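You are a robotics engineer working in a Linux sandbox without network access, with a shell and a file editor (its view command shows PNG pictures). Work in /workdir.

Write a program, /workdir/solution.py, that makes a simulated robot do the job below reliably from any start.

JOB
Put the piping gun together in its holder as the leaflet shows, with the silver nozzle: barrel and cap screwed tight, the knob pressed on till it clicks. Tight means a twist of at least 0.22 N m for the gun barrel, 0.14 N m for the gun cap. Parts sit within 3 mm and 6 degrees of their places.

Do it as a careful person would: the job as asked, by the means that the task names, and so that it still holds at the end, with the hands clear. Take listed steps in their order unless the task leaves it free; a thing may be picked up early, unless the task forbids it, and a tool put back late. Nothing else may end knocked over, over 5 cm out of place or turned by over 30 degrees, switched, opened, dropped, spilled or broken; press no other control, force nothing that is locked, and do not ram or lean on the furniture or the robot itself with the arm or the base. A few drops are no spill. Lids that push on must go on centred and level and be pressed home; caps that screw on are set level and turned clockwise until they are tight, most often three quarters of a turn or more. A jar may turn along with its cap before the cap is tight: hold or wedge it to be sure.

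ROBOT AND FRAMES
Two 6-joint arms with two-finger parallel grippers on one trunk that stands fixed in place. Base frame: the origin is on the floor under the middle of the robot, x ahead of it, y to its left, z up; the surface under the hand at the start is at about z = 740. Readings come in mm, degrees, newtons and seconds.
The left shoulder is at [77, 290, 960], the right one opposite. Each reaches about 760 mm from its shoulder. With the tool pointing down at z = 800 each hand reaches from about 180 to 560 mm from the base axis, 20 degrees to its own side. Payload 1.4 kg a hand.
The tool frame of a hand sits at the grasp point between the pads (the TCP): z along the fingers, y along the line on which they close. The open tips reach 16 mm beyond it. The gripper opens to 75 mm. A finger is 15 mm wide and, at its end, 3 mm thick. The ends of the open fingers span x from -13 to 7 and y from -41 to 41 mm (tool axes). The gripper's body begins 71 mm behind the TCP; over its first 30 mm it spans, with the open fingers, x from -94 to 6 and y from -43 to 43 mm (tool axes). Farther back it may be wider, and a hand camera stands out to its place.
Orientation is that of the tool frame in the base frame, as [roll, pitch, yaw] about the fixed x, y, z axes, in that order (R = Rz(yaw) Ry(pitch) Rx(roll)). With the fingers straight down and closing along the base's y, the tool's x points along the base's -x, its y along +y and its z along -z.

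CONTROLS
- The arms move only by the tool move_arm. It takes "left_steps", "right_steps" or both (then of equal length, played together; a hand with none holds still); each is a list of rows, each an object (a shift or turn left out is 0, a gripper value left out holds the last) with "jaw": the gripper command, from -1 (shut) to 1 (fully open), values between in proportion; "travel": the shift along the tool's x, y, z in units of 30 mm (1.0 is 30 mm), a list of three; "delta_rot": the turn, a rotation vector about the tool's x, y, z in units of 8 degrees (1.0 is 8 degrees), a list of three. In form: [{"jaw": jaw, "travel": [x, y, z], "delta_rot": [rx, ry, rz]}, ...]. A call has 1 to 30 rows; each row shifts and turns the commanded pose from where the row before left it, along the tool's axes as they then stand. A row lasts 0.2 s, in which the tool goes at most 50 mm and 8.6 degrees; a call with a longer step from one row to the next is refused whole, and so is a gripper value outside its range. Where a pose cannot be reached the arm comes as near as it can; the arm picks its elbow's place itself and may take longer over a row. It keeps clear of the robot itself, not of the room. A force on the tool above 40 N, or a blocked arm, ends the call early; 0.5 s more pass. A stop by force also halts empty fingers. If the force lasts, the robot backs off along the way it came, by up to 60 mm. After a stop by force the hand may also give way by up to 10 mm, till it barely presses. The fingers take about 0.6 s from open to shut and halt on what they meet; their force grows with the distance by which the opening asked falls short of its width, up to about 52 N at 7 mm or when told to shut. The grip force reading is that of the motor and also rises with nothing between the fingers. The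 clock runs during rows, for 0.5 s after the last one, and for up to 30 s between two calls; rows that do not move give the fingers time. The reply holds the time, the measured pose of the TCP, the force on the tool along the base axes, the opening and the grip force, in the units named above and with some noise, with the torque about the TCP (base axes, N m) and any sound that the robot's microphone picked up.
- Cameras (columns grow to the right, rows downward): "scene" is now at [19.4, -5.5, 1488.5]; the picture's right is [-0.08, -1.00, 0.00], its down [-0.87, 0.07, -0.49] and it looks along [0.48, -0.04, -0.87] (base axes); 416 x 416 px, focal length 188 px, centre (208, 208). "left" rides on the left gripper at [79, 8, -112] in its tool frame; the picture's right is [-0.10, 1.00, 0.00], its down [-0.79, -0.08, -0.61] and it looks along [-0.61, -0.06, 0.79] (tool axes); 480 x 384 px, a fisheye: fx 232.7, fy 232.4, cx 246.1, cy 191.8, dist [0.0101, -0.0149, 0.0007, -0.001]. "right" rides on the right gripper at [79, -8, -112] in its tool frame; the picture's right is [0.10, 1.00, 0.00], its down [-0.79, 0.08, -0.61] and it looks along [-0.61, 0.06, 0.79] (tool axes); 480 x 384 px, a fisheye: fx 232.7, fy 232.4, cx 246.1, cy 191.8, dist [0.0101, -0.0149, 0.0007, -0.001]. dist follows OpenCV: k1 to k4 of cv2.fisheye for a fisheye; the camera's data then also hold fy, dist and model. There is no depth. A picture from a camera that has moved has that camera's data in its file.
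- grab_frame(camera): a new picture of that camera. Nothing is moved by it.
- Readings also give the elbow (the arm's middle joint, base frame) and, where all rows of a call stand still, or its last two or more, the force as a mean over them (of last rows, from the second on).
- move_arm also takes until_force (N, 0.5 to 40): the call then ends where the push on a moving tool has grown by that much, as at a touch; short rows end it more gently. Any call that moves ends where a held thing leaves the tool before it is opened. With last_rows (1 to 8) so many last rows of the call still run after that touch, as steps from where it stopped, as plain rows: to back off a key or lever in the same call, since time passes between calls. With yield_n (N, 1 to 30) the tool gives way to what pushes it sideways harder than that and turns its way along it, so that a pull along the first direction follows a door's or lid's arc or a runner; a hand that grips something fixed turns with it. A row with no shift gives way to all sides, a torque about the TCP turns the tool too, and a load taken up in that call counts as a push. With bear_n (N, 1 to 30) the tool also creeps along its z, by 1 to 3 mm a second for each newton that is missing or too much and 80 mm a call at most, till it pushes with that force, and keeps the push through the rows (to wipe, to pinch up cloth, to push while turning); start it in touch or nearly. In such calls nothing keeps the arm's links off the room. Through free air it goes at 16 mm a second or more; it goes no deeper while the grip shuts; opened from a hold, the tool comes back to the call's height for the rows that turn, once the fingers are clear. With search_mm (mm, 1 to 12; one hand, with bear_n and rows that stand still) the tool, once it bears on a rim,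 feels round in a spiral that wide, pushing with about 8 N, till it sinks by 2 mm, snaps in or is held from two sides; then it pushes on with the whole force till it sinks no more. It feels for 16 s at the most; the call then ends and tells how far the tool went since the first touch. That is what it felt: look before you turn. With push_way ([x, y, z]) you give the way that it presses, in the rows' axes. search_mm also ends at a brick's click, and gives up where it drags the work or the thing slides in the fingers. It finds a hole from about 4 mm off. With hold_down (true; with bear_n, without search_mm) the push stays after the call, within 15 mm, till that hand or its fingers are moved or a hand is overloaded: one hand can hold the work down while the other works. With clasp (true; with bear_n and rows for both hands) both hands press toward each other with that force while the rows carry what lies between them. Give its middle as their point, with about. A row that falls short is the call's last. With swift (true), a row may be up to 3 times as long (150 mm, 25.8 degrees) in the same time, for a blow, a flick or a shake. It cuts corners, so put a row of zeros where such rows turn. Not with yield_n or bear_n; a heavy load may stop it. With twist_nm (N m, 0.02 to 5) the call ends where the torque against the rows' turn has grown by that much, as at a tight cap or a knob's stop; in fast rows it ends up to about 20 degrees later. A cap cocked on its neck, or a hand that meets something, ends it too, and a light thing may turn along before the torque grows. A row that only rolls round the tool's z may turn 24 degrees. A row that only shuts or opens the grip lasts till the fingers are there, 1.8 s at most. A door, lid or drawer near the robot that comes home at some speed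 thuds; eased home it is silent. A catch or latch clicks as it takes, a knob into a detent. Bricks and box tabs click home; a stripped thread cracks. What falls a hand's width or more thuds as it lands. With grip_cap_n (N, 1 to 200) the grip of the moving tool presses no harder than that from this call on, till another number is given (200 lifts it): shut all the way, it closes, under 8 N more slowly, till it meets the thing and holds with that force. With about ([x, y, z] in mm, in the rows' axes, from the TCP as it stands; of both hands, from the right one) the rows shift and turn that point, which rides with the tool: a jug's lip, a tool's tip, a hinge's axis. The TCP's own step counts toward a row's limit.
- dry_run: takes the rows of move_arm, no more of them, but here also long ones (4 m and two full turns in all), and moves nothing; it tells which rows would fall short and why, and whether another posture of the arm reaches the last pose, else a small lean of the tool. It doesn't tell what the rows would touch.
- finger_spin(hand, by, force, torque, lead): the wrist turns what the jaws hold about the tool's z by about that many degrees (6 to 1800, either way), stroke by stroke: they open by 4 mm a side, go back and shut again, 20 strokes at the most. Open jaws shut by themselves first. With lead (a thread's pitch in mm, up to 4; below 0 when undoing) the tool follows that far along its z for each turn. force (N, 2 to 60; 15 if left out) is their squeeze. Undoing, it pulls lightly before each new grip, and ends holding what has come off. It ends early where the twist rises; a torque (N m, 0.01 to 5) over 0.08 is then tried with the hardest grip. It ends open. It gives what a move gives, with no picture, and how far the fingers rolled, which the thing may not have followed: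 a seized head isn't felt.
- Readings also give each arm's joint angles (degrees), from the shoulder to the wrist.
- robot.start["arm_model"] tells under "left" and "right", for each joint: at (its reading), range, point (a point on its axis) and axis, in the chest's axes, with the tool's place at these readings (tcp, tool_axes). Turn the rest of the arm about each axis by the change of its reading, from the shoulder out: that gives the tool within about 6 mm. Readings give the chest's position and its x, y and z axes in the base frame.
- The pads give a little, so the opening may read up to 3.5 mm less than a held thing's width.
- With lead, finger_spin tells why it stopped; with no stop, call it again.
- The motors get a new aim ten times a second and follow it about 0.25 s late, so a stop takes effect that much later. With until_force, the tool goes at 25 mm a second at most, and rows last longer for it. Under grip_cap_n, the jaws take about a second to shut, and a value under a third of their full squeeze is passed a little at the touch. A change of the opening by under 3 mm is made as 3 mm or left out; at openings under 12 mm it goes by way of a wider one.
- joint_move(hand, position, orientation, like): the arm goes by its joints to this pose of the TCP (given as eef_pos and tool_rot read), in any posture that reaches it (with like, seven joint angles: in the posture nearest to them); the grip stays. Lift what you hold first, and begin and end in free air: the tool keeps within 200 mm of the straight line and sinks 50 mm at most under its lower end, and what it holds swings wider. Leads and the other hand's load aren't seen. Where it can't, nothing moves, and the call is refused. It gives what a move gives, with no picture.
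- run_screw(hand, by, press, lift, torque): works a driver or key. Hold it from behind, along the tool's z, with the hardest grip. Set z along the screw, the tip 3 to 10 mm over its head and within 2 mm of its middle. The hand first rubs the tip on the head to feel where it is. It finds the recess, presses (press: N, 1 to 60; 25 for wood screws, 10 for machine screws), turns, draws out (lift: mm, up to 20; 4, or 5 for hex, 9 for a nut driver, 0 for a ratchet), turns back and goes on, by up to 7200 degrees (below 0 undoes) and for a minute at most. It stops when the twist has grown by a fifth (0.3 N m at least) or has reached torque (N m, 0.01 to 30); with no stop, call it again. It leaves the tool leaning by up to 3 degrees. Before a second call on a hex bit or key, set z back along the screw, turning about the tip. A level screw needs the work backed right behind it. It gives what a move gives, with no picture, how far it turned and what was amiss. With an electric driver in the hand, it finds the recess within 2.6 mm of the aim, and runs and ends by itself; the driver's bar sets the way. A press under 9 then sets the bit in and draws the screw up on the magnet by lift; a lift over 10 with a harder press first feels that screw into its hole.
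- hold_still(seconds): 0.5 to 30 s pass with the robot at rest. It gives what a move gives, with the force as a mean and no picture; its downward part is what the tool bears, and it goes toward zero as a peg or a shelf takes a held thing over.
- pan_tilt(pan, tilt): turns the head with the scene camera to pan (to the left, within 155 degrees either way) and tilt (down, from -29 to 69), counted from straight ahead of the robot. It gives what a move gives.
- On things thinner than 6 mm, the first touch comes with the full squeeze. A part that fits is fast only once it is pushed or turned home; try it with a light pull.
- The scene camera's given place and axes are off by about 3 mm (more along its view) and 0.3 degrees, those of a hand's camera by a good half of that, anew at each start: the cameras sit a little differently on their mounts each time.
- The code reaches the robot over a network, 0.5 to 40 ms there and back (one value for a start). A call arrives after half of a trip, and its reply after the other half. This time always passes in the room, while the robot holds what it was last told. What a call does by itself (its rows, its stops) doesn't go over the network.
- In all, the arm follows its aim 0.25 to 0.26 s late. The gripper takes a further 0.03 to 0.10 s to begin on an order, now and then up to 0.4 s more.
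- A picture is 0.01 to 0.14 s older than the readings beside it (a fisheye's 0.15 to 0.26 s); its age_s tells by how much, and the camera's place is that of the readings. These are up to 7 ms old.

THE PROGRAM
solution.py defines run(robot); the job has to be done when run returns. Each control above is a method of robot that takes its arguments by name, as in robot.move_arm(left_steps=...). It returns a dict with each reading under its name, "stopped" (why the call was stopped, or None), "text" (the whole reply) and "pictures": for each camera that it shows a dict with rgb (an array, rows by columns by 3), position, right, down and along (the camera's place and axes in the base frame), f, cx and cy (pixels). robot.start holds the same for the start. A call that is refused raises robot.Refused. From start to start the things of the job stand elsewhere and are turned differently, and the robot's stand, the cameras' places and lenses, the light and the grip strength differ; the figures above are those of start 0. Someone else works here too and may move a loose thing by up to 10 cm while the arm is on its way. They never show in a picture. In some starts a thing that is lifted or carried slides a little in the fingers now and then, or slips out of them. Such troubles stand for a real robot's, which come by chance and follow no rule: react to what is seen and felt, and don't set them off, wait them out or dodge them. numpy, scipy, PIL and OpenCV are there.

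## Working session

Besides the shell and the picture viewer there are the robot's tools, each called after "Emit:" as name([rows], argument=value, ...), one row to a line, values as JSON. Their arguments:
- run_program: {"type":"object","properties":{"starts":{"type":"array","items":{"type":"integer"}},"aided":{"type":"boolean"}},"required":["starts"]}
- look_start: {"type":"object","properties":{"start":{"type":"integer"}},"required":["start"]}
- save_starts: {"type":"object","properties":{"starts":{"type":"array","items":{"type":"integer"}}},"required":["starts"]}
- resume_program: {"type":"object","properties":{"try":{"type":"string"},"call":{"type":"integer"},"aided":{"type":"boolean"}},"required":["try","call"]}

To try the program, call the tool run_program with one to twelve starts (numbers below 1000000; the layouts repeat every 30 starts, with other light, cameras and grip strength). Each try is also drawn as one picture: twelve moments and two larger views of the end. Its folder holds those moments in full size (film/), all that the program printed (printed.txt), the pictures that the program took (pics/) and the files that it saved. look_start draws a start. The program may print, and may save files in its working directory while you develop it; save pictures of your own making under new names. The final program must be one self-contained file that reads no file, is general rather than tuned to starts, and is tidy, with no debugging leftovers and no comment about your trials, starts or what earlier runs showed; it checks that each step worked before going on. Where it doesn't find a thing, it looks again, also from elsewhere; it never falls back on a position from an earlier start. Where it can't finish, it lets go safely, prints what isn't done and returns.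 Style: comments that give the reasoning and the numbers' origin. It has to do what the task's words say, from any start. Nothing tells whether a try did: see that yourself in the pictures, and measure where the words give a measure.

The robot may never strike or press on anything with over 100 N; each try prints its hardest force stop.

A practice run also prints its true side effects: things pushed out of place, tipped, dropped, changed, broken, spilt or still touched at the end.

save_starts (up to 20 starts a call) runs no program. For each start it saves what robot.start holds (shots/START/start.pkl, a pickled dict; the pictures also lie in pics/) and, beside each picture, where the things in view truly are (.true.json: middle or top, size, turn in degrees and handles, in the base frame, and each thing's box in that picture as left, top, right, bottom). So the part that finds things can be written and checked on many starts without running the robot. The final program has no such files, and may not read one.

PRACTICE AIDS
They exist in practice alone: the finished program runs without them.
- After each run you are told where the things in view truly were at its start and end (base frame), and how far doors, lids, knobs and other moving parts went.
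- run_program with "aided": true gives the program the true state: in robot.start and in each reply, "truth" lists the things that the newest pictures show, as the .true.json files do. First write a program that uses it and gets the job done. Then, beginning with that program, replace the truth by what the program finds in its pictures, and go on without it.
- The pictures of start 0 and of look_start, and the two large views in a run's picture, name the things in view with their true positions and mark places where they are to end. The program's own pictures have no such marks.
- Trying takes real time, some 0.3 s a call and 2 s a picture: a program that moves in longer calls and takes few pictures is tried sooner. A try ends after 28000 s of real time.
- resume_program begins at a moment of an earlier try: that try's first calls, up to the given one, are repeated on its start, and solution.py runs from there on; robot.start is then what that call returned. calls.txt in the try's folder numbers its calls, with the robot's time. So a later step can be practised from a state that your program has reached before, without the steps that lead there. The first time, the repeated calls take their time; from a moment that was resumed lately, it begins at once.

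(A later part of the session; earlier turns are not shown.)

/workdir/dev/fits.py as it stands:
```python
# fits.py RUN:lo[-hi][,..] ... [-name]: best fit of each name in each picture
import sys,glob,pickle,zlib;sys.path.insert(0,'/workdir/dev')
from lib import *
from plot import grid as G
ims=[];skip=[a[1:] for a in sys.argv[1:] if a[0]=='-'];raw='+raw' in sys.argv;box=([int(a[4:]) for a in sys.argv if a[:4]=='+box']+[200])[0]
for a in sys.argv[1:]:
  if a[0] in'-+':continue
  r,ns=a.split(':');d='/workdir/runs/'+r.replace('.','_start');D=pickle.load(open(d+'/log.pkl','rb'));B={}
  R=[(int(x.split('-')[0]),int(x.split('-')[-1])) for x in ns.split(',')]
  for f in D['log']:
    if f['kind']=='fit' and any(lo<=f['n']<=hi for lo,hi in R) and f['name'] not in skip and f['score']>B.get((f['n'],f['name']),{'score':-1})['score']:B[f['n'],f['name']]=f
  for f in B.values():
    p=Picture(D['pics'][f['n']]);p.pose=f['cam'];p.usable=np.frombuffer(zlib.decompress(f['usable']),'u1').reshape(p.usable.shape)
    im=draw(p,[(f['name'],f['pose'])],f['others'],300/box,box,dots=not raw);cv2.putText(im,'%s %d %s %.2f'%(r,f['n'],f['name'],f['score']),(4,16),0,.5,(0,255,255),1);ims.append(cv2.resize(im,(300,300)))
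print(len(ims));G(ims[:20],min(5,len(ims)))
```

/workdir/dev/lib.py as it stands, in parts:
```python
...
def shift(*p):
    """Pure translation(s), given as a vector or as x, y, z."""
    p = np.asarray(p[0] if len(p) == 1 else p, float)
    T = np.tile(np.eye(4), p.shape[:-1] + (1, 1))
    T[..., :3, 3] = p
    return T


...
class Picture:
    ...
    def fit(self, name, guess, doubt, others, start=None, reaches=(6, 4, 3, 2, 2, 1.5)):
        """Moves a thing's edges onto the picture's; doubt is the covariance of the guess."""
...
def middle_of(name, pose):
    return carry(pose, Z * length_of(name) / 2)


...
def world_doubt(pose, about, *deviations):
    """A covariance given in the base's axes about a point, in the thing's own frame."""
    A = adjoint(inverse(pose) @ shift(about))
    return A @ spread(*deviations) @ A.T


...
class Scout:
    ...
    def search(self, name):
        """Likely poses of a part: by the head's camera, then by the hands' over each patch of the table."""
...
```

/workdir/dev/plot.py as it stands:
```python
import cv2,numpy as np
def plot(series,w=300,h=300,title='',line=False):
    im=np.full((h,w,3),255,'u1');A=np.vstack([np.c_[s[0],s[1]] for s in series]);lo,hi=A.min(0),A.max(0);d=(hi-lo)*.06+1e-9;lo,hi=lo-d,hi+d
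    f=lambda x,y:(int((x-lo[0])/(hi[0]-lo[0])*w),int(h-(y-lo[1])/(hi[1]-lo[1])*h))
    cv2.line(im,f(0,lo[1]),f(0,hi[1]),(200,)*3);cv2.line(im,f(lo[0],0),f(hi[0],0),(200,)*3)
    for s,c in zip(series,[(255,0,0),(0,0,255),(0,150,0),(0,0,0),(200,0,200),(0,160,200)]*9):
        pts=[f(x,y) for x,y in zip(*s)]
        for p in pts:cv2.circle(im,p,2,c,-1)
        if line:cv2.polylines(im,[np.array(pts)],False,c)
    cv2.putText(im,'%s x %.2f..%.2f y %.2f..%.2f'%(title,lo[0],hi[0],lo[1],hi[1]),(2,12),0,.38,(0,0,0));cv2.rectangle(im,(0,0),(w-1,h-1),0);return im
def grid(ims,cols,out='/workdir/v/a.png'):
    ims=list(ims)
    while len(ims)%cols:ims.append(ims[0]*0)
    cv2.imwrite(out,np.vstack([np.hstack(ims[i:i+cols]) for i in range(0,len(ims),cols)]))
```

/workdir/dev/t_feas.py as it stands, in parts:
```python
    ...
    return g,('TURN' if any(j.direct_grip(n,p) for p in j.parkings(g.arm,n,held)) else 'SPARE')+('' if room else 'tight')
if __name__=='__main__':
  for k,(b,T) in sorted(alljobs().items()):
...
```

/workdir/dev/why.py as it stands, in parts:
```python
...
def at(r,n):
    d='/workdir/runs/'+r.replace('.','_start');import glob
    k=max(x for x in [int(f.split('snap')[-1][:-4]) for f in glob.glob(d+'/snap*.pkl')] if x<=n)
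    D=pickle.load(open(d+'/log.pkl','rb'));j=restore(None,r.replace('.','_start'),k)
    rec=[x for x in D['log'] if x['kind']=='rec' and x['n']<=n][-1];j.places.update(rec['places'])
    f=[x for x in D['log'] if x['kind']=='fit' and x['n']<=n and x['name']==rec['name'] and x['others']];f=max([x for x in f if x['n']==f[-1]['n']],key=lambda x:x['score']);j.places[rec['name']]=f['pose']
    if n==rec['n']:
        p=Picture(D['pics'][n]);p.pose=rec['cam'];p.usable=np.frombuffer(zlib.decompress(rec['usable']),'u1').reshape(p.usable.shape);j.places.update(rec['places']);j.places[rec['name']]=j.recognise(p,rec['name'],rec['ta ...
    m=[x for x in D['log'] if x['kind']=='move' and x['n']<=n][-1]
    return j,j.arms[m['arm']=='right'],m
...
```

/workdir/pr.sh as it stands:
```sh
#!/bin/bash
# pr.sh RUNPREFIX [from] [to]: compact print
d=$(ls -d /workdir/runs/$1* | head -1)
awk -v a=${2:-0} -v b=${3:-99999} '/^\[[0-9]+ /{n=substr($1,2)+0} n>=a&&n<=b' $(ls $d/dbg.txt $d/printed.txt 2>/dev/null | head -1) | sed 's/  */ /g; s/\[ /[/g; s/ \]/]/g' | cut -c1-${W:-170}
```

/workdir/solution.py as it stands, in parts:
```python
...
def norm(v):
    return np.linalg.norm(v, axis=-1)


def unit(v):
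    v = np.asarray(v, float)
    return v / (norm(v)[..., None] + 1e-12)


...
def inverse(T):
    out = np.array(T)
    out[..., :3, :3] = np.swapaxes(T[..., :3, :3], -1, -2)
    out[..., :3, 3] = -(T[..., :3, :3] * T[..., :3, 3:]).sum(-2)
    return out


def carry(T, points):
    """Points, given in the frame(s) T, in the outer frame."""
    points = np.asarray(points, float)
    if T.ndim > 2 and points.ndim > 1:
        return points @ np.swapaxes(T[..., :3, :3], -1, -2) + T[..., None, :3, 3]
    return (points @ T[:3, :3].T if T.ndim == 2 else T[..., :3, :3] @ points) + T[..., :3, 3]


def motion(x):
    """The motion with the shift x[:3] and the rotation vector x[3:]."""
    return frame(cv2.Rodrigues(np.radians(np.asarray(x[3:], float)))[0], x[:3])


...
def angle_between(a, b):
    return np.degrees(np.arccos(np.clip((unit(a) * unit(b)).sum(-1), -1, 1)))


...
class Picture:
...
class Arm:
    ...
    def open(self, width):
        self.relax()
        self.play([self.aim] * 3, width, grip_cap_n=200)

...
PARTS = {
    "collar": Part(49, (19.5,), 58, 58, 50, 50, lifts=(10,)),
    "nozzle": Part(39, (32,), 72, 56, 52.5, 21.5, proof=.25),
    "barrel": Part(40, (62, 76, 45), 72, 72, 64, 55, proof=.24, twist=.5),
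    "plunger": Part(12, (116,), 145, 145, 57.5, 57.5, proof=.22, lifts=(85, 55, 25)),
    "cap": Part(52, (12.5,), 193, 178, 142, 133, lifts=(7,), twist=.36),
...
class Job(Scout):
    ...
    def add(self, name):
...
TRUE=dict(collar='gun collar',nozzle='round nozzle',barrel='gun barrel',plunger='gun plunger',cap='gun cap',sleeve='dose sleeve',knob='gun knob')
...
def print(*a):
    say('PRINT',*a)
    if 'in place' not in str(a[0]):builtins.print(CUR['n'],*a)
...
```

```bash
cd /workdir && W=190 ./pr.sh 028_start85 172 345 | grep  'fit\|load\|sink' | sed 's/ d \[[^]]*\]//' | head -40; W=190 ./pr.sh 028_start85 480 612 | grep  'fit\|load\|sink' | sed 's/ d \[[^]]*\]//'| head -50
```

```text
[175 263] fit barrel 0.50 mid [471.4 256.4 759.4] tilt 89.9 [474.0, 258.0, 760.0] yaw -116.0 tilt 90
[178 265] fit barrel 0.51 mid [471.2 256.1 759.4] tilt 90.0 [474.0, 258.0, 760.0] yaw -116.0 tilt 90
[183 272] fit barrel 0.54 mid [469.3 256.4 798.4] tilt 89.3 [472.0, 258.0, 799.0] yaw -117.0 tilt 89
[183 272] load barrel moved [0.5 0.1 0.5 0.1 -0.1 0.2] 
[188 282] fit holder 0.79 mid [383.7 -3. 769.3] tilt 0.2 
[188 282] fit barrel 0.43 mid [386.1 2.9 870.2] tilt 4.7 [386.0, 3.0, 871.0] yaw -53.0 tilt 1
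[188 282] load barrel moved [-1.3 0. -1. -0.5 -4. -1.2] SLID
[191 285] fit holder 0.52 mid [384. -2.6 768.7] tilt 0.1 
[191 285] fit barrel 0.42 mid [384.7 -0.3 863.9] tilt 1.2 [385.0, -1.0, 865.0] yaw -53.0 tilt 3
[191 285] load barrel moved [0.1 0. -0.6 0.1 -0.6 0.2] 
[203 294] sink barrel left gap 6.23 away 1.28 side 0.82 pitch 70 Fz 5.20
[211 303] sink barrel left gap 6.67 away -1.05 side 0.27 pitch 70 Fz 4.20
[219 313] sink barrel left gap 6.48 away -1.07 side 0.25 pitch 70 Fz 3.60
[224 317] fit holder 0.58 mid [384.9 -2.8 768.7] tilt 0.0 
[224 317] fit barrel 0.44 mid [384.5 -1.1 860.9] tilt 0.1 [384.0, -2.0, 861.0] yaw -52.0 tilt 5
[224 317] load barrel moved [0.1 -0.3 -0.2 0.1 -0.1 0.4] 
[236 326] sink barrel left gap 6.87 away 0.96 side 0.69 pitch 70 Fz 3.50
[244 335] sink barrel left gap 7.37 away -0.25 side 1.03 pitch 70 Fz 3.60
[252 345] sink barrel left gap 6.55 away -1.05 side -0.05 pitch 70 Fz 5.10
[257 349] fit holder 0.66 mid [384.1 -2.8 768.9] tilt 0.1 
[257 349] fit barrel 0.43 mid [383.2 -0.5 862.8] tilt 1.4 [383.0, -1.0, 864.0] yaw -51.0 tilt 5
[257 349] load barrel moved [0. 0.4 0.6 -0.3 0.8 -0.8] 
[269 358] sink barrel left gap 6.25 away 0.10 side 0.19 pitch 69 Fz 6.60
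[277 367] sink barrel left gap 6.12 away -1.20 side 0.67 pitch 69 Fz 5.60
[285 377] sink barrel left gap 5.91 away -1.49 side 0.10 pitch 69 Fz 5.50
[290 381] fit holder 0.82 mid [384.3 -3.2 769.3] tilt 0.0 
[290 381] fit barrel 0.46 mid [385.5 -0.8 860.5] tilt 0.2 [386.0, -1.0, 862.0] yaw -50.0 tilt 4
[290 381] load barrel moved [-0.1 -0.1 0.1 0. 0.3 0.1] 
[302 390] sink barrel left gap 6.09 away 0.27 side -0.31 pitch 69 Fz 6.10
[310 399] sink barrel left gap 6.09 away -0.45 side 0.14 pitch 69 Fz 5.30
[318 409] sink barrel left gap 5.48 away -1.70 side -1.43 pitch 69 Fz 5.60
[323 412] fit holder 0.81 mid [384.1 -3.1 769.] tilt 0.0 
[323 412] fit barrel 0.50 mid [381.9 -3.2 858.1] tilt 3.1 [383.0, 0.0, 861.0] yaw -50.0 tilt 4
[323 412] load barrel moved [-0.6 -0.8 2.9 0.4 2.9 1.] SLID
[337 423] sink barrel left gap -3.67 away -0.14 side -0.88 pitch 65 Fz 5.30
[342 427] fit holder 0.83 mid [384.4 -2.5 769.4] tilt 0.1 
[342 427] fit barrel 0.38 mid [383.8 -3.1 845.5] tilt 0.8 [385.0, 0.0, 849.0] yaw -50.0 tilt 0
[345 435] fit holder 0.66 mid [385.2 -3. 769.1] tilt 0.1 
[482 618] fit plunger 0.70 mid [274.9 -49.4 807.1] tilt 1.1 [274.0, -47.0, 807.0] yaw -46.0 tilt 0
[488 625] fit plunger 0.68 mid [274.2 -52.8 845.5] tilt 2.8 [273.0, -50.0, 849.0] yaw -46.0 tilt 1
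[488 625] load plunger moved [2. -0.9 2.2 0.1 -2.4 -0.1] SLID
[492 630] fit holder 0.57 mid [385. -3.3 768.8] tilt 0.1 
[492 630] fit plunger 0.60 mid [381.4 -0.2 967.] tilt 0.4 [380.0, 1.0, 972.0] yaw -55.0 tilt 4
[492 630] load plunger moved [-0. 0.3 0.7 0.2 -0. -0.1] 
[495 632] fit holder 0.58 mid [384.6 -2.6 768.9] tilt 0.0 
[495 632] fit plunger 0.59 mid [381.1 -1.8 957.1] tilt 0.9 [380.0, 0.0, 962.0] yaw -54.0 tilt 4
[495 632] load plunger moved [-0. 0.1 0.1 0.1 -0. -0.] 
[504 639] sink plunger right gap 81.34 away 0.33 side 0.23 pitch 27 Fz 5.50
[507 646] sink plunger right gap 81.36 away 3.45 side 0.31 pitch 29 Fz 6.50
[510 652] sink plunger right gap 81.86 away 4.44 side -0.32 pitch 29 Fz 6.70
[515 656] fit holder 0.60 mid [384.6 -3. 768.8] tilt 0.0 
[515 656] fit plunger 0.60 mid [381.1 -4.1 962.] tilt 1.9 [380.0, -3.0, 965.0] yaw -53.0 tilt 5
[515 656] load plunger moved [-1.1 -0. -1.7 0.1 1.9 -0.] 
[524 663] sink plunger right gap 83.04 away 0.51 side 0.56 pitch 29 Fz 4.80
[527 669] sink plunger right gap 83.17 away 4.41 side 0.18 pitch 30 Fz 6.80
[529 674] sink plunger right gap 84.17 away 5.38 side -0.19 pitch 31 Fz 2.60
[534 678] fit holder 0.58 mid [384.6 -3. 768.8] tilt 0.0 
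[534 678] fit plunger 0.57 mid [382.7 -5.4 958.4] tilt 1.4 [381.0, -4.0, 962.0] yaw -53.0 tilt 5
[534 678] load plunger moved [0.7 0.1 1.2 0.1 1.2 -0.1] 
[542 684] sink plunger right gap 81.52 away 0.64 side 0.02 pitch 30 Fz 6.80
[545 690] sink plunger right gap 81.77 away 3.95 side 0.23 pitch 32 Fz 6.60
[548 697] sink plunger right gap 82.09 away 3.76 side -0.03 pitch 32 Fz 3.80
[553 700] fit holder 0.57 mid [384.6 -3. 768.7] tilt 0.0 
[553 700] fit plunger 0.59 mid [382. -5.3 961.7] tilt 1.8 [381.0, -4.0, 964.0] yaw -52.0 tilt 4
[553 700] load plunger moved [-0.8 -0. -1.4 0. 1.8 -0.] 
[565 710] sink plunger right gap 83.54 away 5.89 side 0.22 pitch 34 Fz 6.90
[570 717] sink plunger right gap 83.80 away 5.70 side 0.88 pitch 34 Fz 8.50
[579 728] sink plunger right gap 83.58 away 0.50 side 0.01 pitch 33 Fz 7.70
[584 731] fit holder 0.56 mid [384.8 -3.4 768.7] tilt 0.1 
[584 731] fit plunger 0.57 mid [379. -6.5 961.7] tilt 4.6 [377.0, -5.0, 964.0] yaw -53.0 tilt 7
[584 731] load plunger moved [-0.6 -0. -0.3 -0.1 4.7 0.1] SLID
[606 749] sink plunger right gap -2.75 away 1.21 side 0.58 pitch 38 Fz 6.20
[611 754] fit holder 0.70 mid [384.5 -2.7 768.8] tilt 0.0 
[611 754] fit plunger 0.48 mid [384.8 -3. 865.2] tilt 0.3 [385.0, 0.0, 865.0] yaw -53.0 tilt 0
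```

```bash
cd /workdir && W=190 ./pr.sh 028_start85 790 1100 | grep  'fit\|load\|sink' | sed 's/ d \[[^]]*\]//' | grep -v '\] sink.*xx' | head -64; python dev/fits.py 028.85:189-193,492-497,810-815 +box150
```

```text
[797 996] fit sleeve 0.77 mid [345.2 -87.6 751.2] tilt 0.3 [347.0, -83.0, 751.0] yaw 46.0 tilt 0
[800 999] fit sleeve 0.59 mid [344.7 -88.1 750.9] tilt 0.4 [347.0, -83.0, 751.0] yaw 46.0 tilt 0
[806 1006] fit sleeve 0.47 mid [341.5 -88.6 792.4] tilt 6.2 [344.0, -83.0, 793.0] yaw 45.0 tilt 1
[806 1006] load sleeve moved [-0.1 -0.6 0.7 0.9 5.9 -0.8] SLID
[810 1012] fit holder 0.80 mid [383.7 -3. 768.3] tilt 0.1 
[810 1012] fit sleeve 0.48 mid [381.6 1.6 962.1] tilt 3.3 [385.0, 8.0, 962.0] yaw 26.0 tilt 6
[810 1012] load sleeve moved [-1. 0.5 -1.8 -0.1 3.6 0.1] SLID
[813 1014] fit holder 0.77 mid [384.8 -2.9 769.] tilt 0.0 
[813 1014] fit sleeve 0.42 mid [380.9 0.8 948.8] tilt 0.5 [384.0, 8.0, 948.0] yaw 26.0 tilt 9
[813 1014] load sleeve moved [0. -0.8 0.1 -0.2 -0.2 0.2] 
[824 1022] sink sleeve right gap 42.18 away 0.24 side -0.07 pitch 50 Fz 5.80
[832 1032] sink sleeve right gap 42.31 away -0.38 side -0.65 pitch 50 Fz 6.60
[840 1042] sink sleeve right gap 42.65 away -1.14 side -1.22 pitch 50 Fz 4.60
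[845 1046] fit holder 0.72 mid [384.2 -3. 768.5] tilt 0.1 
[845 1046] fit sleeve 0.55 mid [381.9 1.7 953.2] tilt 2.6 [385.0, 9.0, 952.0] yaw 28.0 tilt 10
[845 1046] load sleeve moved [-0.6 -0.2 -0.3 0.3 2.9 -0.4] 
[856 1054] sink sleeve right gap 43.19 away 0.46 side -0.16 pitch 53 Fz 5.10
[864 1064] sink sleeve right gap 42.94 away -0.01 side -1.97 pitch 52 Fz 5.30
[873 1075] sink sleeve right gap 43.07 away -0.81 side -1.24 pitch 53 Fz 5.40
[878 1079] fit holder 0.44 mid [384.7 -3.3 768.6] tilt 0.0 
[878 1079] fit sleeve 0.60 mid [379.2 1.2 952.9] tilt 0.5 [382.0, 9.0, 952.0] yaw 29.0 tilt 12
[878 1079] load sleeve moved [-0.1 -0. 0.1 -0.4 -0.1 0.5] 
[889 1087] sink sleeve right gap 43.38 away -0.84 side -0.10 pitch 53 Fz 4.00
[897 1097] sink sleeve right gap 43.01 away -1.03 side -0.40 pitch 53 Fz 4.60
[905 1107] sink sleeve right gap 43.60 away -0.40 side 0.50 pitch 53 Fz 5.30
[910 1110] fit holder 0.57 mid [383.9 -2.5 768.7] tilt 0.1 
[910 1110] fit sleeve 0.65 mid [379.7 0.4 948.9] tilt 0.1 [384.0, 7.0, 948.0] yaw 30.0 tilt 12
[910 1110] load sleeve moved [-0.1 1.3 -0.2 -0.2 0. 0.2] 
[921 1118] sink sleeve right gap 43.47 away -0.59 side 0.83 pitch 53 Fz 6.30
[929 1128] sink sleeve right gap 43.74 away 0.62 side -0.45 pitch 52 Fz 6.00
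[937 1138] sink sleeve right gap 43.34 away -0.33 side -0.52 pitch 53 Fz 5.60
[942 1142] fit holder 0.42 mid [384.5 -3.2 768.6] tilt 0.0 
[942 1142] fit sleeve 0.56 mid [381.3 -0. 953.5] tilt 0.6 [385.0, 7.0, 953.0] yaw 31.0 tilt 12
[942 1142] load sleeve moved [0.1 -0.5 0. 0.1 -0.1 -0.1] 
[953 1150] sink sleeve right gap 43.28 away -0.28 side 0.48 pitch 53 Fz 6.70
[961 1160] sink sleeve right gap 43.49 away -0.13 side -0.99 pitch 52 Fz 5.20
[969 1170] sink sleeve right gap 43.69 away -0.04 side -0.60 pitch 53 Fz 5.30
[974 1174] fit holder 0.53 mid [384.7 -3. 768.8] tilt 0.0 
[974 1174] fit sleeve 0.66 mid [382. 0.2 950.5] tilt 0.6 [384.0, 8.0, 950.0] yaw 33.0 tilt 11
[974 1174] load sleeve moved [-0.1 -0.7 0.2 0.2 0. -0.2] 
[985 1182] sink sleeve right gap 42.93 away -0.82 side -0.10 pitch 52 Fz 5.70
[993 1192] sink sleeve right gap 42.70 away -0.70 side -0.98 pitch 52 Fz 4.70
[1001 1202] sink sleeve right gap 43.06 away -0.91 side -0.83 pitch 52 Fz 5.00
[1007 1213] fit sleeve 0.62 mid [331.8 -147.7 792.7] tilt 79.6 [332.0, -144.0, 791.0] yaw -82.0 tilt 78
[1007 1213] load sleeve moved [-1.6 0.5 4.3 -0.1 -9.6 0.1] SLID
[1009 1215] sink sleeve right gap 10.23 away 1.06 side 1.43 pitch 47 Fz 4.10
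[1039 1261] fit sleeve 0.66 mid [332.7 -144.8 752.3] tilt 90.2 [333.0, -141.0, 752.0] yaw -119.0 tilt 90
[1042 1263] fit sleeve 0.66 mid [332.8 -145. 752.5] tilt 90.4 [333.0, -141.0, 752.0] yaw -119.0 tilt 90
[1050 1272] fit sleeve 0.60 mid [330.9 -144.6 793.5] tilt 92.1 [331.0, -141.0, 792.0] yaw -119.0 tilt 91
[1050 1272] load sleeve moved [0.6 -0.7 0. 0.3 1.6 -0.6] 
[1054 1280] fit holder 0.00 mid [384.7 -2.9 768.8] tilt 0.0 
[1054 1280] fit sleeve 0.85 mid [383.9 -0.7 959.8] tilt 9.2 [385.0, 4.0, 960.0] yaw 4.0 tilt 2
[1054 1280] load sleeve moved [-1.4 0. -0.9 -0.3 -9.1 0.4] SLID
[1057 1282] fit holder 0.29 mid [384.5 -3.2 768.6] tilt 0.0 
[1057 1282] fit sleeve 0.86 mid [381.7 -1.5 949.9] tilt 0.3 [383.0, 3.0, 950.0] yaw 4.0 tilt 8
[1057 1282] load sleeve moved [0. 0.2 -0. -0.1 -0.2 0.1] 
[1071 1293] sink sleeve right gap 11.69 away 0.64 side 1.16 pitch 54 Fz 4.70
[1079 1303] sink sleeve right gap 0.39 away 0.93 side -0.92 pitch 54 Fz 5.10
[1084 1308] fit holder 0.35 mid [384.7 -2.9 768.8] tilt 0.0 
[1084 1308] fit sleeve 0.57 mid [385.1 -3.3 900.3] tilt 1.1 [385.0, -1.0, 902.0] yaw 5.0 tilt 0
[1096 1340] fit knob 0.87 mid [201.1 -37.9 752.2] tilt 0.2 [203.0, -34.0, 752.0] yaw -46.0 tilt 0
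[1099 1342] fit knob 0.88 mid [201.3 -37.8 752.] tilt 0.2 [203.0, -34.0, 752.0] yaw -46.0 tilt 0
10
```

```bash
cd /workdir && python dev/fits.py 028.85:183,188,488,492,806,810,910,1050,1054,1057 -holder +box150; cp v/a.png v/b.png; python dev/fits.py 028.85:183,188,488,492,806,810,910,1050,1054,1057 -holder +box150 +raw; python -c "
import cv2,numpy as np
a,b=cv2.imread('v/a.png'),cv2.imread('v/b.png');cv2.imwrite('v/a.png',np.vstack([a[:300],b[:300],a[300:],b[300:]]))"
```

```text
10
10
```

View /workdir/v/a.png

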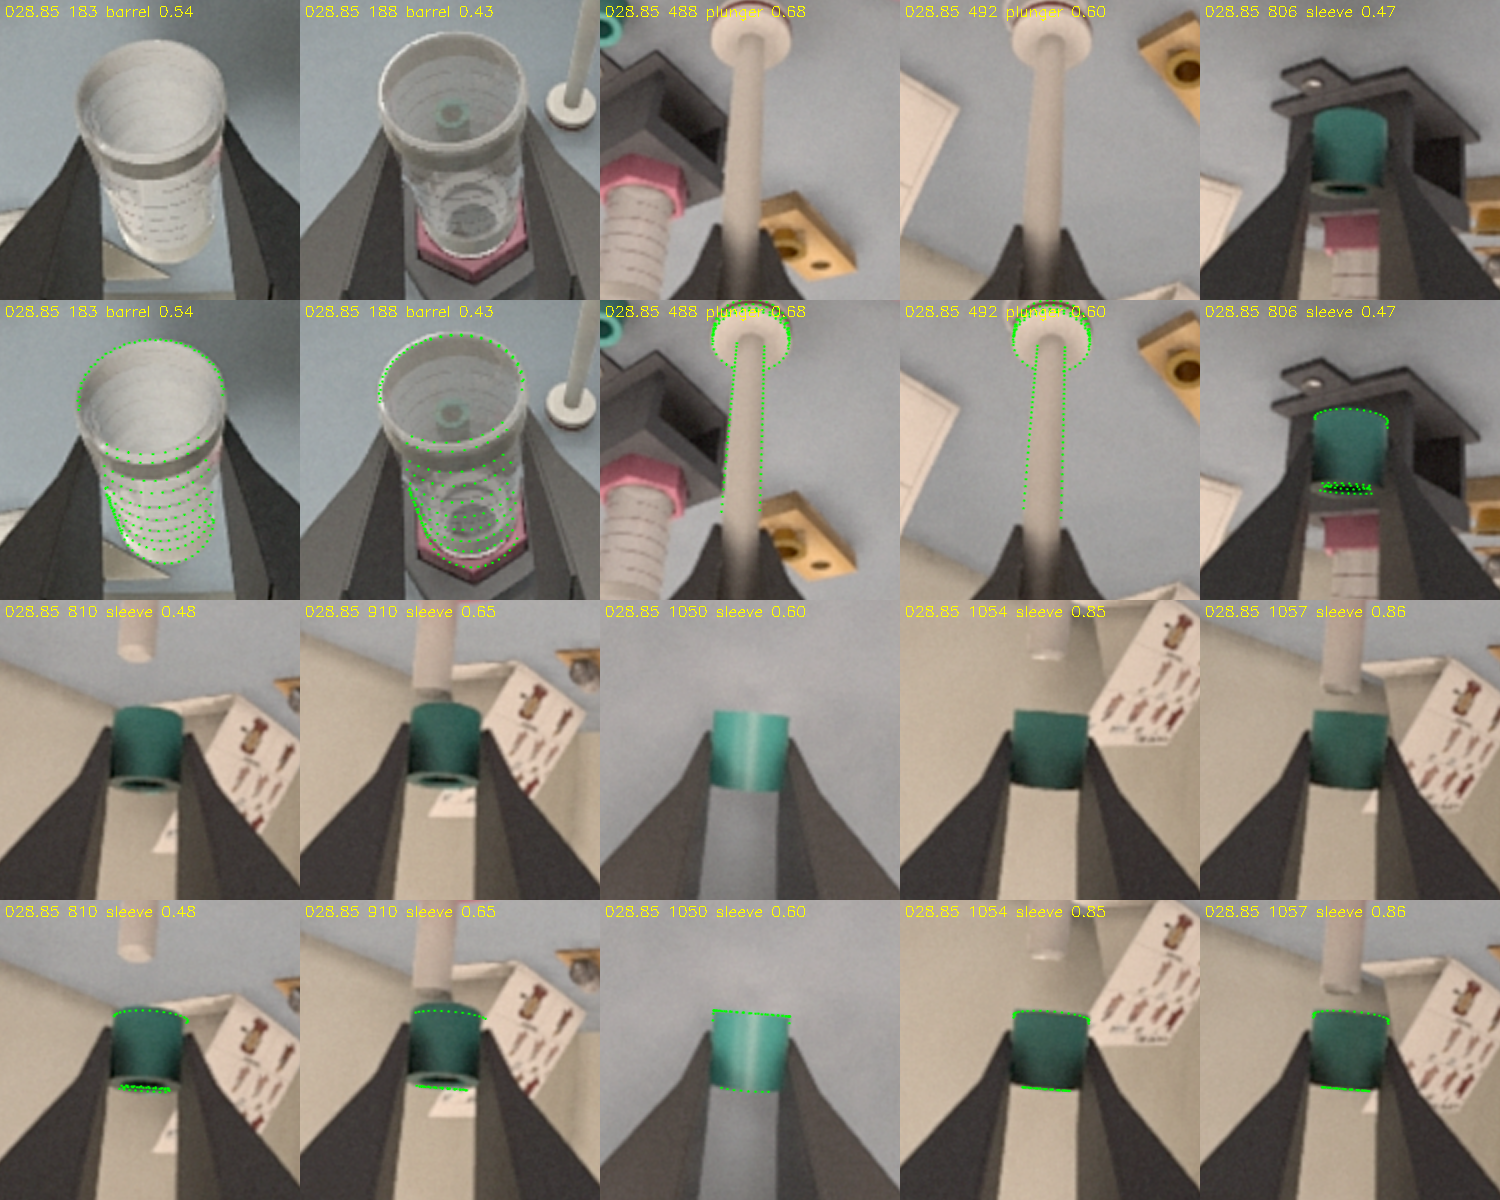

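```bash
cd /workdir/dev && cat > inhand.py <<'E'
# dataset of in-hand pictures
import sys,pickle,glob,zlib;sys.path.insert(0,'/workdir')
import solution as S
from solution import *
from builtins import print
S.say=lambda *a:None
def things(t):
    t=t['things'] if isinstance(t,dict) and 'things' in t else t
    return {x['name']:x for x in t or ()}
def build():
    out=[]
    for d in sorted(glob.glob('/workdir/runs/02[5-9]_*')+glob.glob('/workdir/runs/03*')):
        try:D=pickle.load(open(d+'/log.pkl','rb'))
        except Exception:continue
        H=D['bench']['places']['holder'];off=H[:3,3]-[round((H[0,3]-385)/50)*50+385,round(H[1,3]/50)*50,740]
        cur=None;last=None;seen=set()
        for e in D['log']:
            if e['kind']=='move':
                if e['holds'] and (last is None or not last['holds']):
                    cur=dict(run=d.split('/')[-1].replace('_start','.'),name=e['holds'],taken=e['held'],arm=e['arm'],pics=[],off=off,holder=H);out.append(cur);touched=False
                if e['holds'] and e['F'][2]>2.5 and norm((e['tool']@e['held']-H)[:2,3])<15:touched=True
                last=e
            elif e['kind']=='fit' and last and last['holds']==e['name'] and e['n'] not in seen and cur:
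                seen.add(e['n']);P=D['pics'][e['n']];t=things(P['truth']).get(TRUE[e['name']])
                m=D['models'][last['arm']=='right'];lens=m['mount']@motion(m['state'][18:])
                data={k:v for k,v in P.items() if k not in('truth','rgb')};data['png']=cv2.imencode('.png',P['rgb'])[1]
                places=[x for x in D['log'] if x['kind']=='fit' and x['n']<=e['n'] and x['others']][-1]['others']
                cur['pics'].append(dict(n=e['n'],data=data,cam=e['cam'],usable=e['usable'],lens=lens,truth=t,touched=touched,w=last['w'],places={k:v for k,v in places.items() if k!=e['name']},
                    pose=[x for x in D['log'] if x['kind']=='fit' and x['n']==e['n'] and x['name']==e['name']][-1]['pose']))
    pickle.dump(out,open('/tmp/inhand.pkl','wb'));return out
def load():
    try:return pickle.load(open('/tmp/inhand.pkl','rb'))
    except Exception:return build()
def picture(p):
    P=Picture(dict(p['data'],rgb=cv2.imdecode(p['data']['png'],1)));P.pose=p['cam'];P.usable=np.frombuffer(zlib.decompress(p['usable']),'u1').reshape(P.usable.shape).copy();return P
CENTRE=dict(collar=11.9,nozzle=16.6,barrel=45,plunger=67.3,cap=9,sleeve=11,knob=11.5)
def near(c,p):return p['truth'] and norm(np.array(p['truth']['centre'][:2])+c['off'][:2]-c['holder'][:2,3])<25
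def error(c,p,pose):
    e=carry(pose,Z*CENTRE[c['name']])-c['off']-p['truth']['centre'];a=unit((p['cam'][:3,3]-pose[:3,3])*[1,1,0])
    return np.array([-e@a,e@np.cross(Z,a),e[2],angle_between(pose[:3,2],Z)-p['truth']['tilt']])
if __name__=='__main__':
    D=build();np.set_printoptions(precision=1,suppress=True)
    for name in PARTS:
        A=[];B=[];I=[]
        for c in D:
            for p in c['pics']:
                if c['name']==name and near(c,p) and not p['touched']:
                    A.append(error(c,p,p['cam']@inverse(p['lens'])@c['taken']));B.append(error(c,p,p['pose']));I.append((c['run'],p['n']))
        A,B=np.array(A),np.array(B);print(name,len(A))
        for k,X_ in(('taken',A),('fit',B)):print('  ',k,'mean',X_.mean(0),'sd',X_.std(0),'p95',np.percentile(abs(X_),95,0),'max',abs(X_).max(0))
        print('   worst taken',[(I[k],A[k]) for k in np.argsort(-abs(A[:,3]))[:3]])
E
python inhand.py
```

```text
Traceback (most recent call last):
  File "/workdir/dev/inhand.py", line 42, in <module>
    D=build();np.set_printoptions(precision=1,suppress=True)
  File "/workdir/dev/inhand.py", line 15, in build
    H=D['bench']['places']['holder'];off=H[:3,3]-[round((H[0,3]-385)/50)*50+385,round(H[1,3]/50)*50,740]
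      ~~~~~~~~~~~~~~~~~~~~^^^^^^^^^^
KeyError: 'holder'
```

```bash
cd /workdir/dev && sed -i "s/        H=D\['bench'\]/        if 'holder' not in D['bench']['places']:continue\n        H=D['bench']/" inhand.py && python inhand.py
```

```text
collar 58
   taken mean [-0.2  0.  -0.2  0.1] sd [0.8 0.6 1.4 0.9] p95 [1.6 1.  3.  1.2] max [1.7 1.3 3.7 4. ]
   fit mean [-0.7 -0.   0.3  0.1] sd [0.5 0.3 0.6 0.7] p95 [1.4 0.6 1.1 0.9] max [1.8 0.9 3.8 3.9]
   worst taken [(('025.13', 49), array([-1.6,  0.1,  3.1, -4. ])), (('025.13', 51), array([-1.7,  0.3,  2.9, -3.9])), (('028.79', 68), array([-0.4, -1. ,  2.9,  2.4]))]
nozzle 56
   taken mean [-0.4  0.3 -0.5  0.5] sd [0.9 0.6 1.1 0.7] p95 [2.  1.2 2.9 1.8] max [3.4 1.9 4.2 3. ]
   fit mean [-0.4  0.2  0.1  0.1] sd [0.8 0.3 0.6 0.7] p95 [1.6 0.6 1.3 1.1] max [2.1 0.9 2.1 3.7]
   worst taken [(('028.83', 129), array([-0.8, -0.5, -0.9,  3. ])), (('028.83', 126), array([-1.4, -0.7, -0.3,  2.9])), (('027.60', 170), array([ 0.1,  0.1, -1.5,  1.8]))]
barrel 56
   taken mean [-1.1  0.1  0.2  0.4] sd [1.1 0.6 1.5 0.5] p95 [3.1 1.2 2.2 1.2] max [3.5 1.5 5.7 1.6]
   fit mean [-0.7  0.  -1.2  0.9] sd [1.4 0.5 2.3 1.4] p95 [3.3 1.1 7.  3.6] max [ 6.3  1.5 10.2  7.7]
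   worst taken [(('027.62', 238), array([-1.3, -0.8, -0.2,  1.6])), (('027.62', 235), array([-1.5, -0.1, -0.5,  1.6])), (('028.81', 180), array([-1.2, -0.5,  1.7,  1.2]))]
plunger 50
   taken mean [ 2.2  0.  -0.3 -0.4] sd [1.1 0.6 1.6 0.5] p95 [3.9 1.2 3.1 1.3] max [4.6 1.3 3.9 1.4]
   fit mean [ 1.9  0.2 -0.3 -0.6] sd [1.5 0.5 1.9 1.2] p95 [4.1 1.  4.4 2.8] max [4.6 1.4 5.4 3.8]
   worst taken [(('028.80', 342), array([ 3.6, -1.1, -0.5, -1.4])), (('028.74', 363), array([ 1.7,  0.9, -1.5, -1.3])), (('028.77', 346), array([ 1.5, -0. , -1.2, -1.3]))]
cap 48
   taken mean [-0.7 -0.  -0.4  0.1] sd [1.6 0.4 1.2 0.5] p95 [3.6 0.7 2.2 0.6] max [6.8 0.8 4.1 2.5]
   fit mean [ 0.3  0.2 -0.6 -0. ] sd [0.7 0.3 0.5 0.4] p95 [1.5 0.7 1.2 0.8] max [1.8 0.8 1.4 1. ]
   worst taken [(('025.10', 335), array([-6.8, -0.3, -0.5,  2.5])), (('028.81', 400), array([-2.2,  0.6,  3.8, -0.7])), (('025.5', 357), array([ 0.8,  0. ,  1.1, -0.6]))]
sleeve 56
   taken mean [-1.6 -0.1 -0.5 -6.4] sd [ 1.2  0.5  1.  33.2] p95 [3.1 0.9 2.2 1.5] max [  4.7   1.1   2.8 179.6]
   fit mean [-2.   0.3 -0.  -6.8] sd [ 3.   0.5  0.9 33.3] p95 [10.7  1.1  1.8 10.5] max [ 13.7   1.7   3.  179.8]
   worst taken [(('027.63', 753), array([  -1.7,    0.6,   -0.3, -179.6])), (('027.63', 750), array([  -1.9,    0.6,   -0.2, -178.4])), (('025.8', 559), array([ 0.6, -0.9, -0.2, -1.6]))]
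knob 48
   taken mean [-1.2  0.1 -0.2 -0.1] sd [1.5 0.6 0.9 0.6] p95 [3.1 1.3 1.9 1.2] max [7.7 1.5 2.7 2.1]
   fit mean [-0.5  0.2 -0.4  0.9] sd [1.2 0.6 0.8 4.4] p95 [2.  1.1 1.6 9.6] max [ 6.2  1.2  2.9 23.8]
   worst taken [(('027.63', 836), array([-7.7,  0.3,  0.6, -2.1])), (('025.3', 722), array([-1.1,  1.1,  2.4, -1.6])), (('027.61', 935), array([-1.6,  0.2,  0.6,  1.4]))]
```

```bash
cd /workdir && cat > dev/sinks.py <<'E'
import glob,re,sys,collections
R=collections.defaultdict(list)
for d in sorted(sum([glob.glob('/workdir/runs/%s*'%a) for a in sys.argv[1:]],[])):
    cur=None
    for l in open(d+'/dbg.txt'):
        if '> put_on' in l:cur=[]
        elif '> put_down' in l or 'TROUBLE' in l:
            if cur:R[name].append((d[-11:].split('/')[-1].replace('_start','.'),pitch,cur+['FAIL']))
            cur=None
        elif cur is not None:
            m=re.search(r'sink (\w+) \w+ gap (\S+).*pitch (\d+)',l)
            if m:name=m[1];cur.append(round(float(m[2])));pitch=m[3]
            if '> let_go' in l:R[name].append((d[-11:].split('/')[-1].replace('_start','.'),pitch,cur));cur=None
for n,L in R.items():
    print(n,dict(sorted(collections.Counter(len(x[2]) for x in L).items())),[x for x in L if len(x[2])>1])
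E
python dev/sinks.py 025 027 028 | cut -c1-1500
```

```text
collar {1: 28, 3: 1} [('025.9', '19', [7, 7, -1])]
nozzle {1: 28} []
barrel {1: 26, 4: 1, 13: 1} [('028.83', '66', [7, 7, 6, -4]), ('028.85', '65', [6, 7, 6, 7, 7, 7, 6, 6, 6, 6, 6, 5, -4])]
plunger {1: 21, 2: 3, 4: 1, 13: 1} [('028.74', '41', [84, 84, 84, -2]), ('028.77', '30', [86, -1]), ('028.79', '21', [86, -1]), ('028.84', '32', [85, -1]), ('028.85', '38', [81, 81, 82, 83, 83, 84, 82, 82, 82, 84, 84, 84, -3])]
cap {1: 24, 4: 1} [('028.76', '29', [13, 10, 9, -2])]
sleeve {1: 24, 2: 2, 6: 1, 19: 1} [('025.3', '54', [44, 4, 4, 44, 44, 3]), ('025.3', '63', [38, -2]), ('028.85', '52', [42, 42, 43, 43, 43, 43, 43, 43, 44, 43, 44, 43, 43, 43, 44, 43, 43, 43, 'FAIL']), ('028.85', '54', [12, 0])]
knob {1: 24} []
```

```bash
cd /workdir/dev && cat > t_mouth.py <<'E'
from inhand import *
D=load();np.set_printoptions(precision=1,suppress=True)
for name in PARTS:
    T=[error(c,p,p['cam']@inverse(p['lens'])@c['taken']) for c in D for p in c['pics'] if c['name']==name and near(c,p) and p['touched']]
    if T:print(name,'touched',len(T),'mean',np.mean(T,0),'max',np.abs(T).max(0))
for name,below in(('nozzle','collar'),('barrel','collar'),('plunger','barrel'),('cap','plunger'),('sleeve','plunger'),('sleeve','cap'),('knob','plunger')):
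    A=[]
    for c in D:
        for p in c['pics']:
            if c['name']==name and near(c,p) and not p['touched'] and p['truth']['tilt']<90:
                P=picture(p);pose=p['cam']@inverse(p['lens'])@c['taken'];e=error(c,p,pose);e2=error(c,p,p['pose'])
                g=p['places'][below];f=P.fit(below,g,world_doubt(g,middle_of(below,g),2,2,.3,.2,.2,1),{**p['places'],name:pose},reaches=(4,3,2,2,1.5))
                d=middle_of(below,f.pose)-middle_of(below,g);a=unit((p['cam'][:3,3]-pose[:3,3])*[1,1,0])
                A.append((e[0],e[1],e2[0],e2[1],-d@a,d@np.cross(Z,a),f.score,angle_between((p['cam']@inverse(p['lens']))[:3,2],-Z)))
    A=np.array(A);print(name,below,'score',np.percentile(A[:,6],[5,50]).round(2).tolist(),'mouth mean',A[:,4:6].mean(0),'sd',A[:,4:6].std(0),'| taken',A[:,:2].mean(0),A[:,:2].std(0),'less mouth',(A[:,:2]-A[:,4:6]).mean(0),(A[:,:2]-A[:,4:6]).std(0),'| fit',A[:,2:4].std(0),(A[:,2:4]-A[:,4:6]).std(0),'slope',np.polyfit(A[:,7],A[:,0],1)*[10,1])
E
python t_mouth.py
```

```text
barrel touched 5 mean [-0.8  1.  -0.5 -0.1] max [1.  1.2 1.1 0.3]
plunger touched 7 mean [ 3.6  0.  -1.1 -2.4] max [8.6 0.9 2.1 4.5]
cap touched 2 mean [-1.2 -0.8 -0.3  0.4] max [1.5 0.9 0.3 0.6]
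sleeve touched 6 mean [-4.6 -0.5 -1.7  0. ] max [5.1 1.2 2.3 0.9]
nozzle collar score [0.42, 0.6] mouth mean [-0.3  0.1] sd [0.5 0.4] | taken [-0.4  0.3] [0.9 0.6] less mouth [-0.2  0.2] [1.  0.7] | fit [0.8 0.3] [0.8 0.5] slope [ 0.1 -0.7]
barrel collar score [0.42, 0.59] mouth mean [-0.1  0.1] sd [0.5 0.4] | taken [-1.1  0.1] [1.1 0.6] less mouth [-1. -0.] [1.1 0.6] | fit [1.4 0.5] [1.5 0.4] slope [-0.2  0.6]
plunger barrel score [0.0, 0.35] mouth mean [-0.1  0.2] sd [0.3 0.3] | taken [2.2 0. ] [1.1 0.6] less mouth [ 2.3 -0.2] [1.1 0.6] | fit [1.5 0.5] [1.5 0.4] slope [-0.1  2.6]
cap plunger score [0.09, 0.26] mouth mean [ 0.3 -0. ] sd [0.5 0.7] | taken [-0.7 -0. ] [1.6 0.4] less mouth [-1. -0.] [1.6 0.7] | fit [0.7 0.3] [0.8 0.8] slope [-1.   1.5]
sleeve plunger score [0.33, 0.54] mouth mean [-0.   0.2] sd [0.7 0.4] | taken [-1.6 -0.1] [1.2 0.4] less mouth [-1.6 -0.3] [1.3 0.6] | fit [3.  0.5] [3.  0.6] slope [-0.2 -0.9]
sleeve cap score [0.5, 0.74] mouth mean [-0.4  0. ] sd [0.5 0.2] | taken [-1.6 -0.1] [1.2 0.4] less mouth [-1.1 -0.1] [1.4 0.5] | fit [3.  0.5] [2.9 0.5] slope [-0.2 -0.9]
knob plunger score [0.13, 0.38] mouth mean [-0.   0.1] sd [0.7 0.3] | taken [-1.2  0.1] [1.5 0.6] less mouth [-1.2  0. ] [1.8 0.6] | fit [1.2 0.6] [1.6 0.6] slope [-0.7  0.9]
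```

```bash
cd /workdir/dev && cat > t_depth.py <<'E'
from inhand import *
D=load();np.set_printoptions(precision=1,suppress=True)
for name in sys.argv[1:] or PARTS:
    A=[];I=[]
    for c in D:
        for p in c['pics']:
            if c['name']==name and near(c,p) and not p['touched'] and p['truth']['tilt']<90:
                P=picture(p);pose=p['cam']@inverse(p['lens'])@c['taken']
                true=shift(np.array(p['truth']['centre'])+c['off']-carry(pose,Z*CENTRE[name]))@pose
                f=P.fit(name,true,world_doubt(true,middle_of(name,true),6,6,6,.3,.3,.3),{},reaches=(4,3,2,2,1.5))
                v=middle_of(name,true)-p['cam'][:3,3];los=unit(v);side=unit(np.cross(Z,los));up=np.cross(los,side);B=np.array([los,side,up])
                A.append((*B@(middle_of(name,f.pose)-middle_of(name,true)),*B@(middle_of(name,pose)-middle_of(name,true)),f.score*10,norm(v),angle_between(los,-Z)));I.append(c['run'])
    A=np.array(A);m=np.median(A,0);sd=1.48*np.median(abs(A-m),0)
    print('%-8s'%name,'free los,side,up',m[:3],sd[:3],A[:,:3].std(0),'| taken',m[3:6],sd[3:6],'| score,dist,angle',m[6:],'corr %.2f'%np.corrcoef(A[:,0],A[:,3])[0,1])
    if sys.argv[1:]:
        for k in np.argsort(A[:,8]):print(I[k],A[k])
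E
python t_depth.py
```

```text
collar   free los,side,up [-0.7  0.  -0.2] [0.6 0.3 0.4] [0.7 0.3 0.5] | taken [ 0.1 -0.1 -0.2] [1.  0.7 1.1] | score,dist,angle [  7.1 148.2  50.5] corr 0.60
nozzle   free los,side,up [-0.3 -0.2 -0.3] [0.9 0.3 0.4] [1.1 0.3 0.6] | taken [ 0.1 -0.2 -0.8] [0.9 0.6 1. ] | score,dist,angle [  7.4 153.7  49.7] corr 0.07
barrel   free los,side,up [-0.9  0.  -0.6] [0.8 0.4 0.6] [1.2 0.4 0.5] | taken [-1.1 -0.1 -0. ] [1.2 0.7 0.9] | score,dist,angle [  5.5 142.5  95.3] corr 0.46
plunger  free los,side,up [-0.  -0.3  0.3] [0.7 0.5 0.6] [1.1 0.5 0.9] | taken [2.2 0.1 0.9] [1.2 0.6 1.1] | score,dist,angle [  5.9 166.5  47.4] corr 0.21
cap      free los,side,up [ 0.5 -0.2 -0.3] [0.4 0.3 0.5] [0.6 0.3 0.5] | taken [-0.   0.  -0.8] [1.  0.3 0.7] | score,dist,angle [  9.  145.9  52.8] corr 0.70
sleeve   free los,side,up [-0.8 -0.2 -0.8] [0.7 0.4 0.6] [1.2 0.4 0.6] | taken [-1.3  0.1 -1.3] [1.4 0.5 0.7] | score,dist,angle [  6.7 144.9  63.3] corr 0.56
knob     free los,side,up [ 0.1 -0.3 -0.4] [0.6 0.4 0.6] [0.8 0.5 0.6] | taken [-0.8 -0.2 -0.5] [0.9 0.6 0.8] | score,dist,angle [  6.3 146.1  53.7] corr 0.21
```

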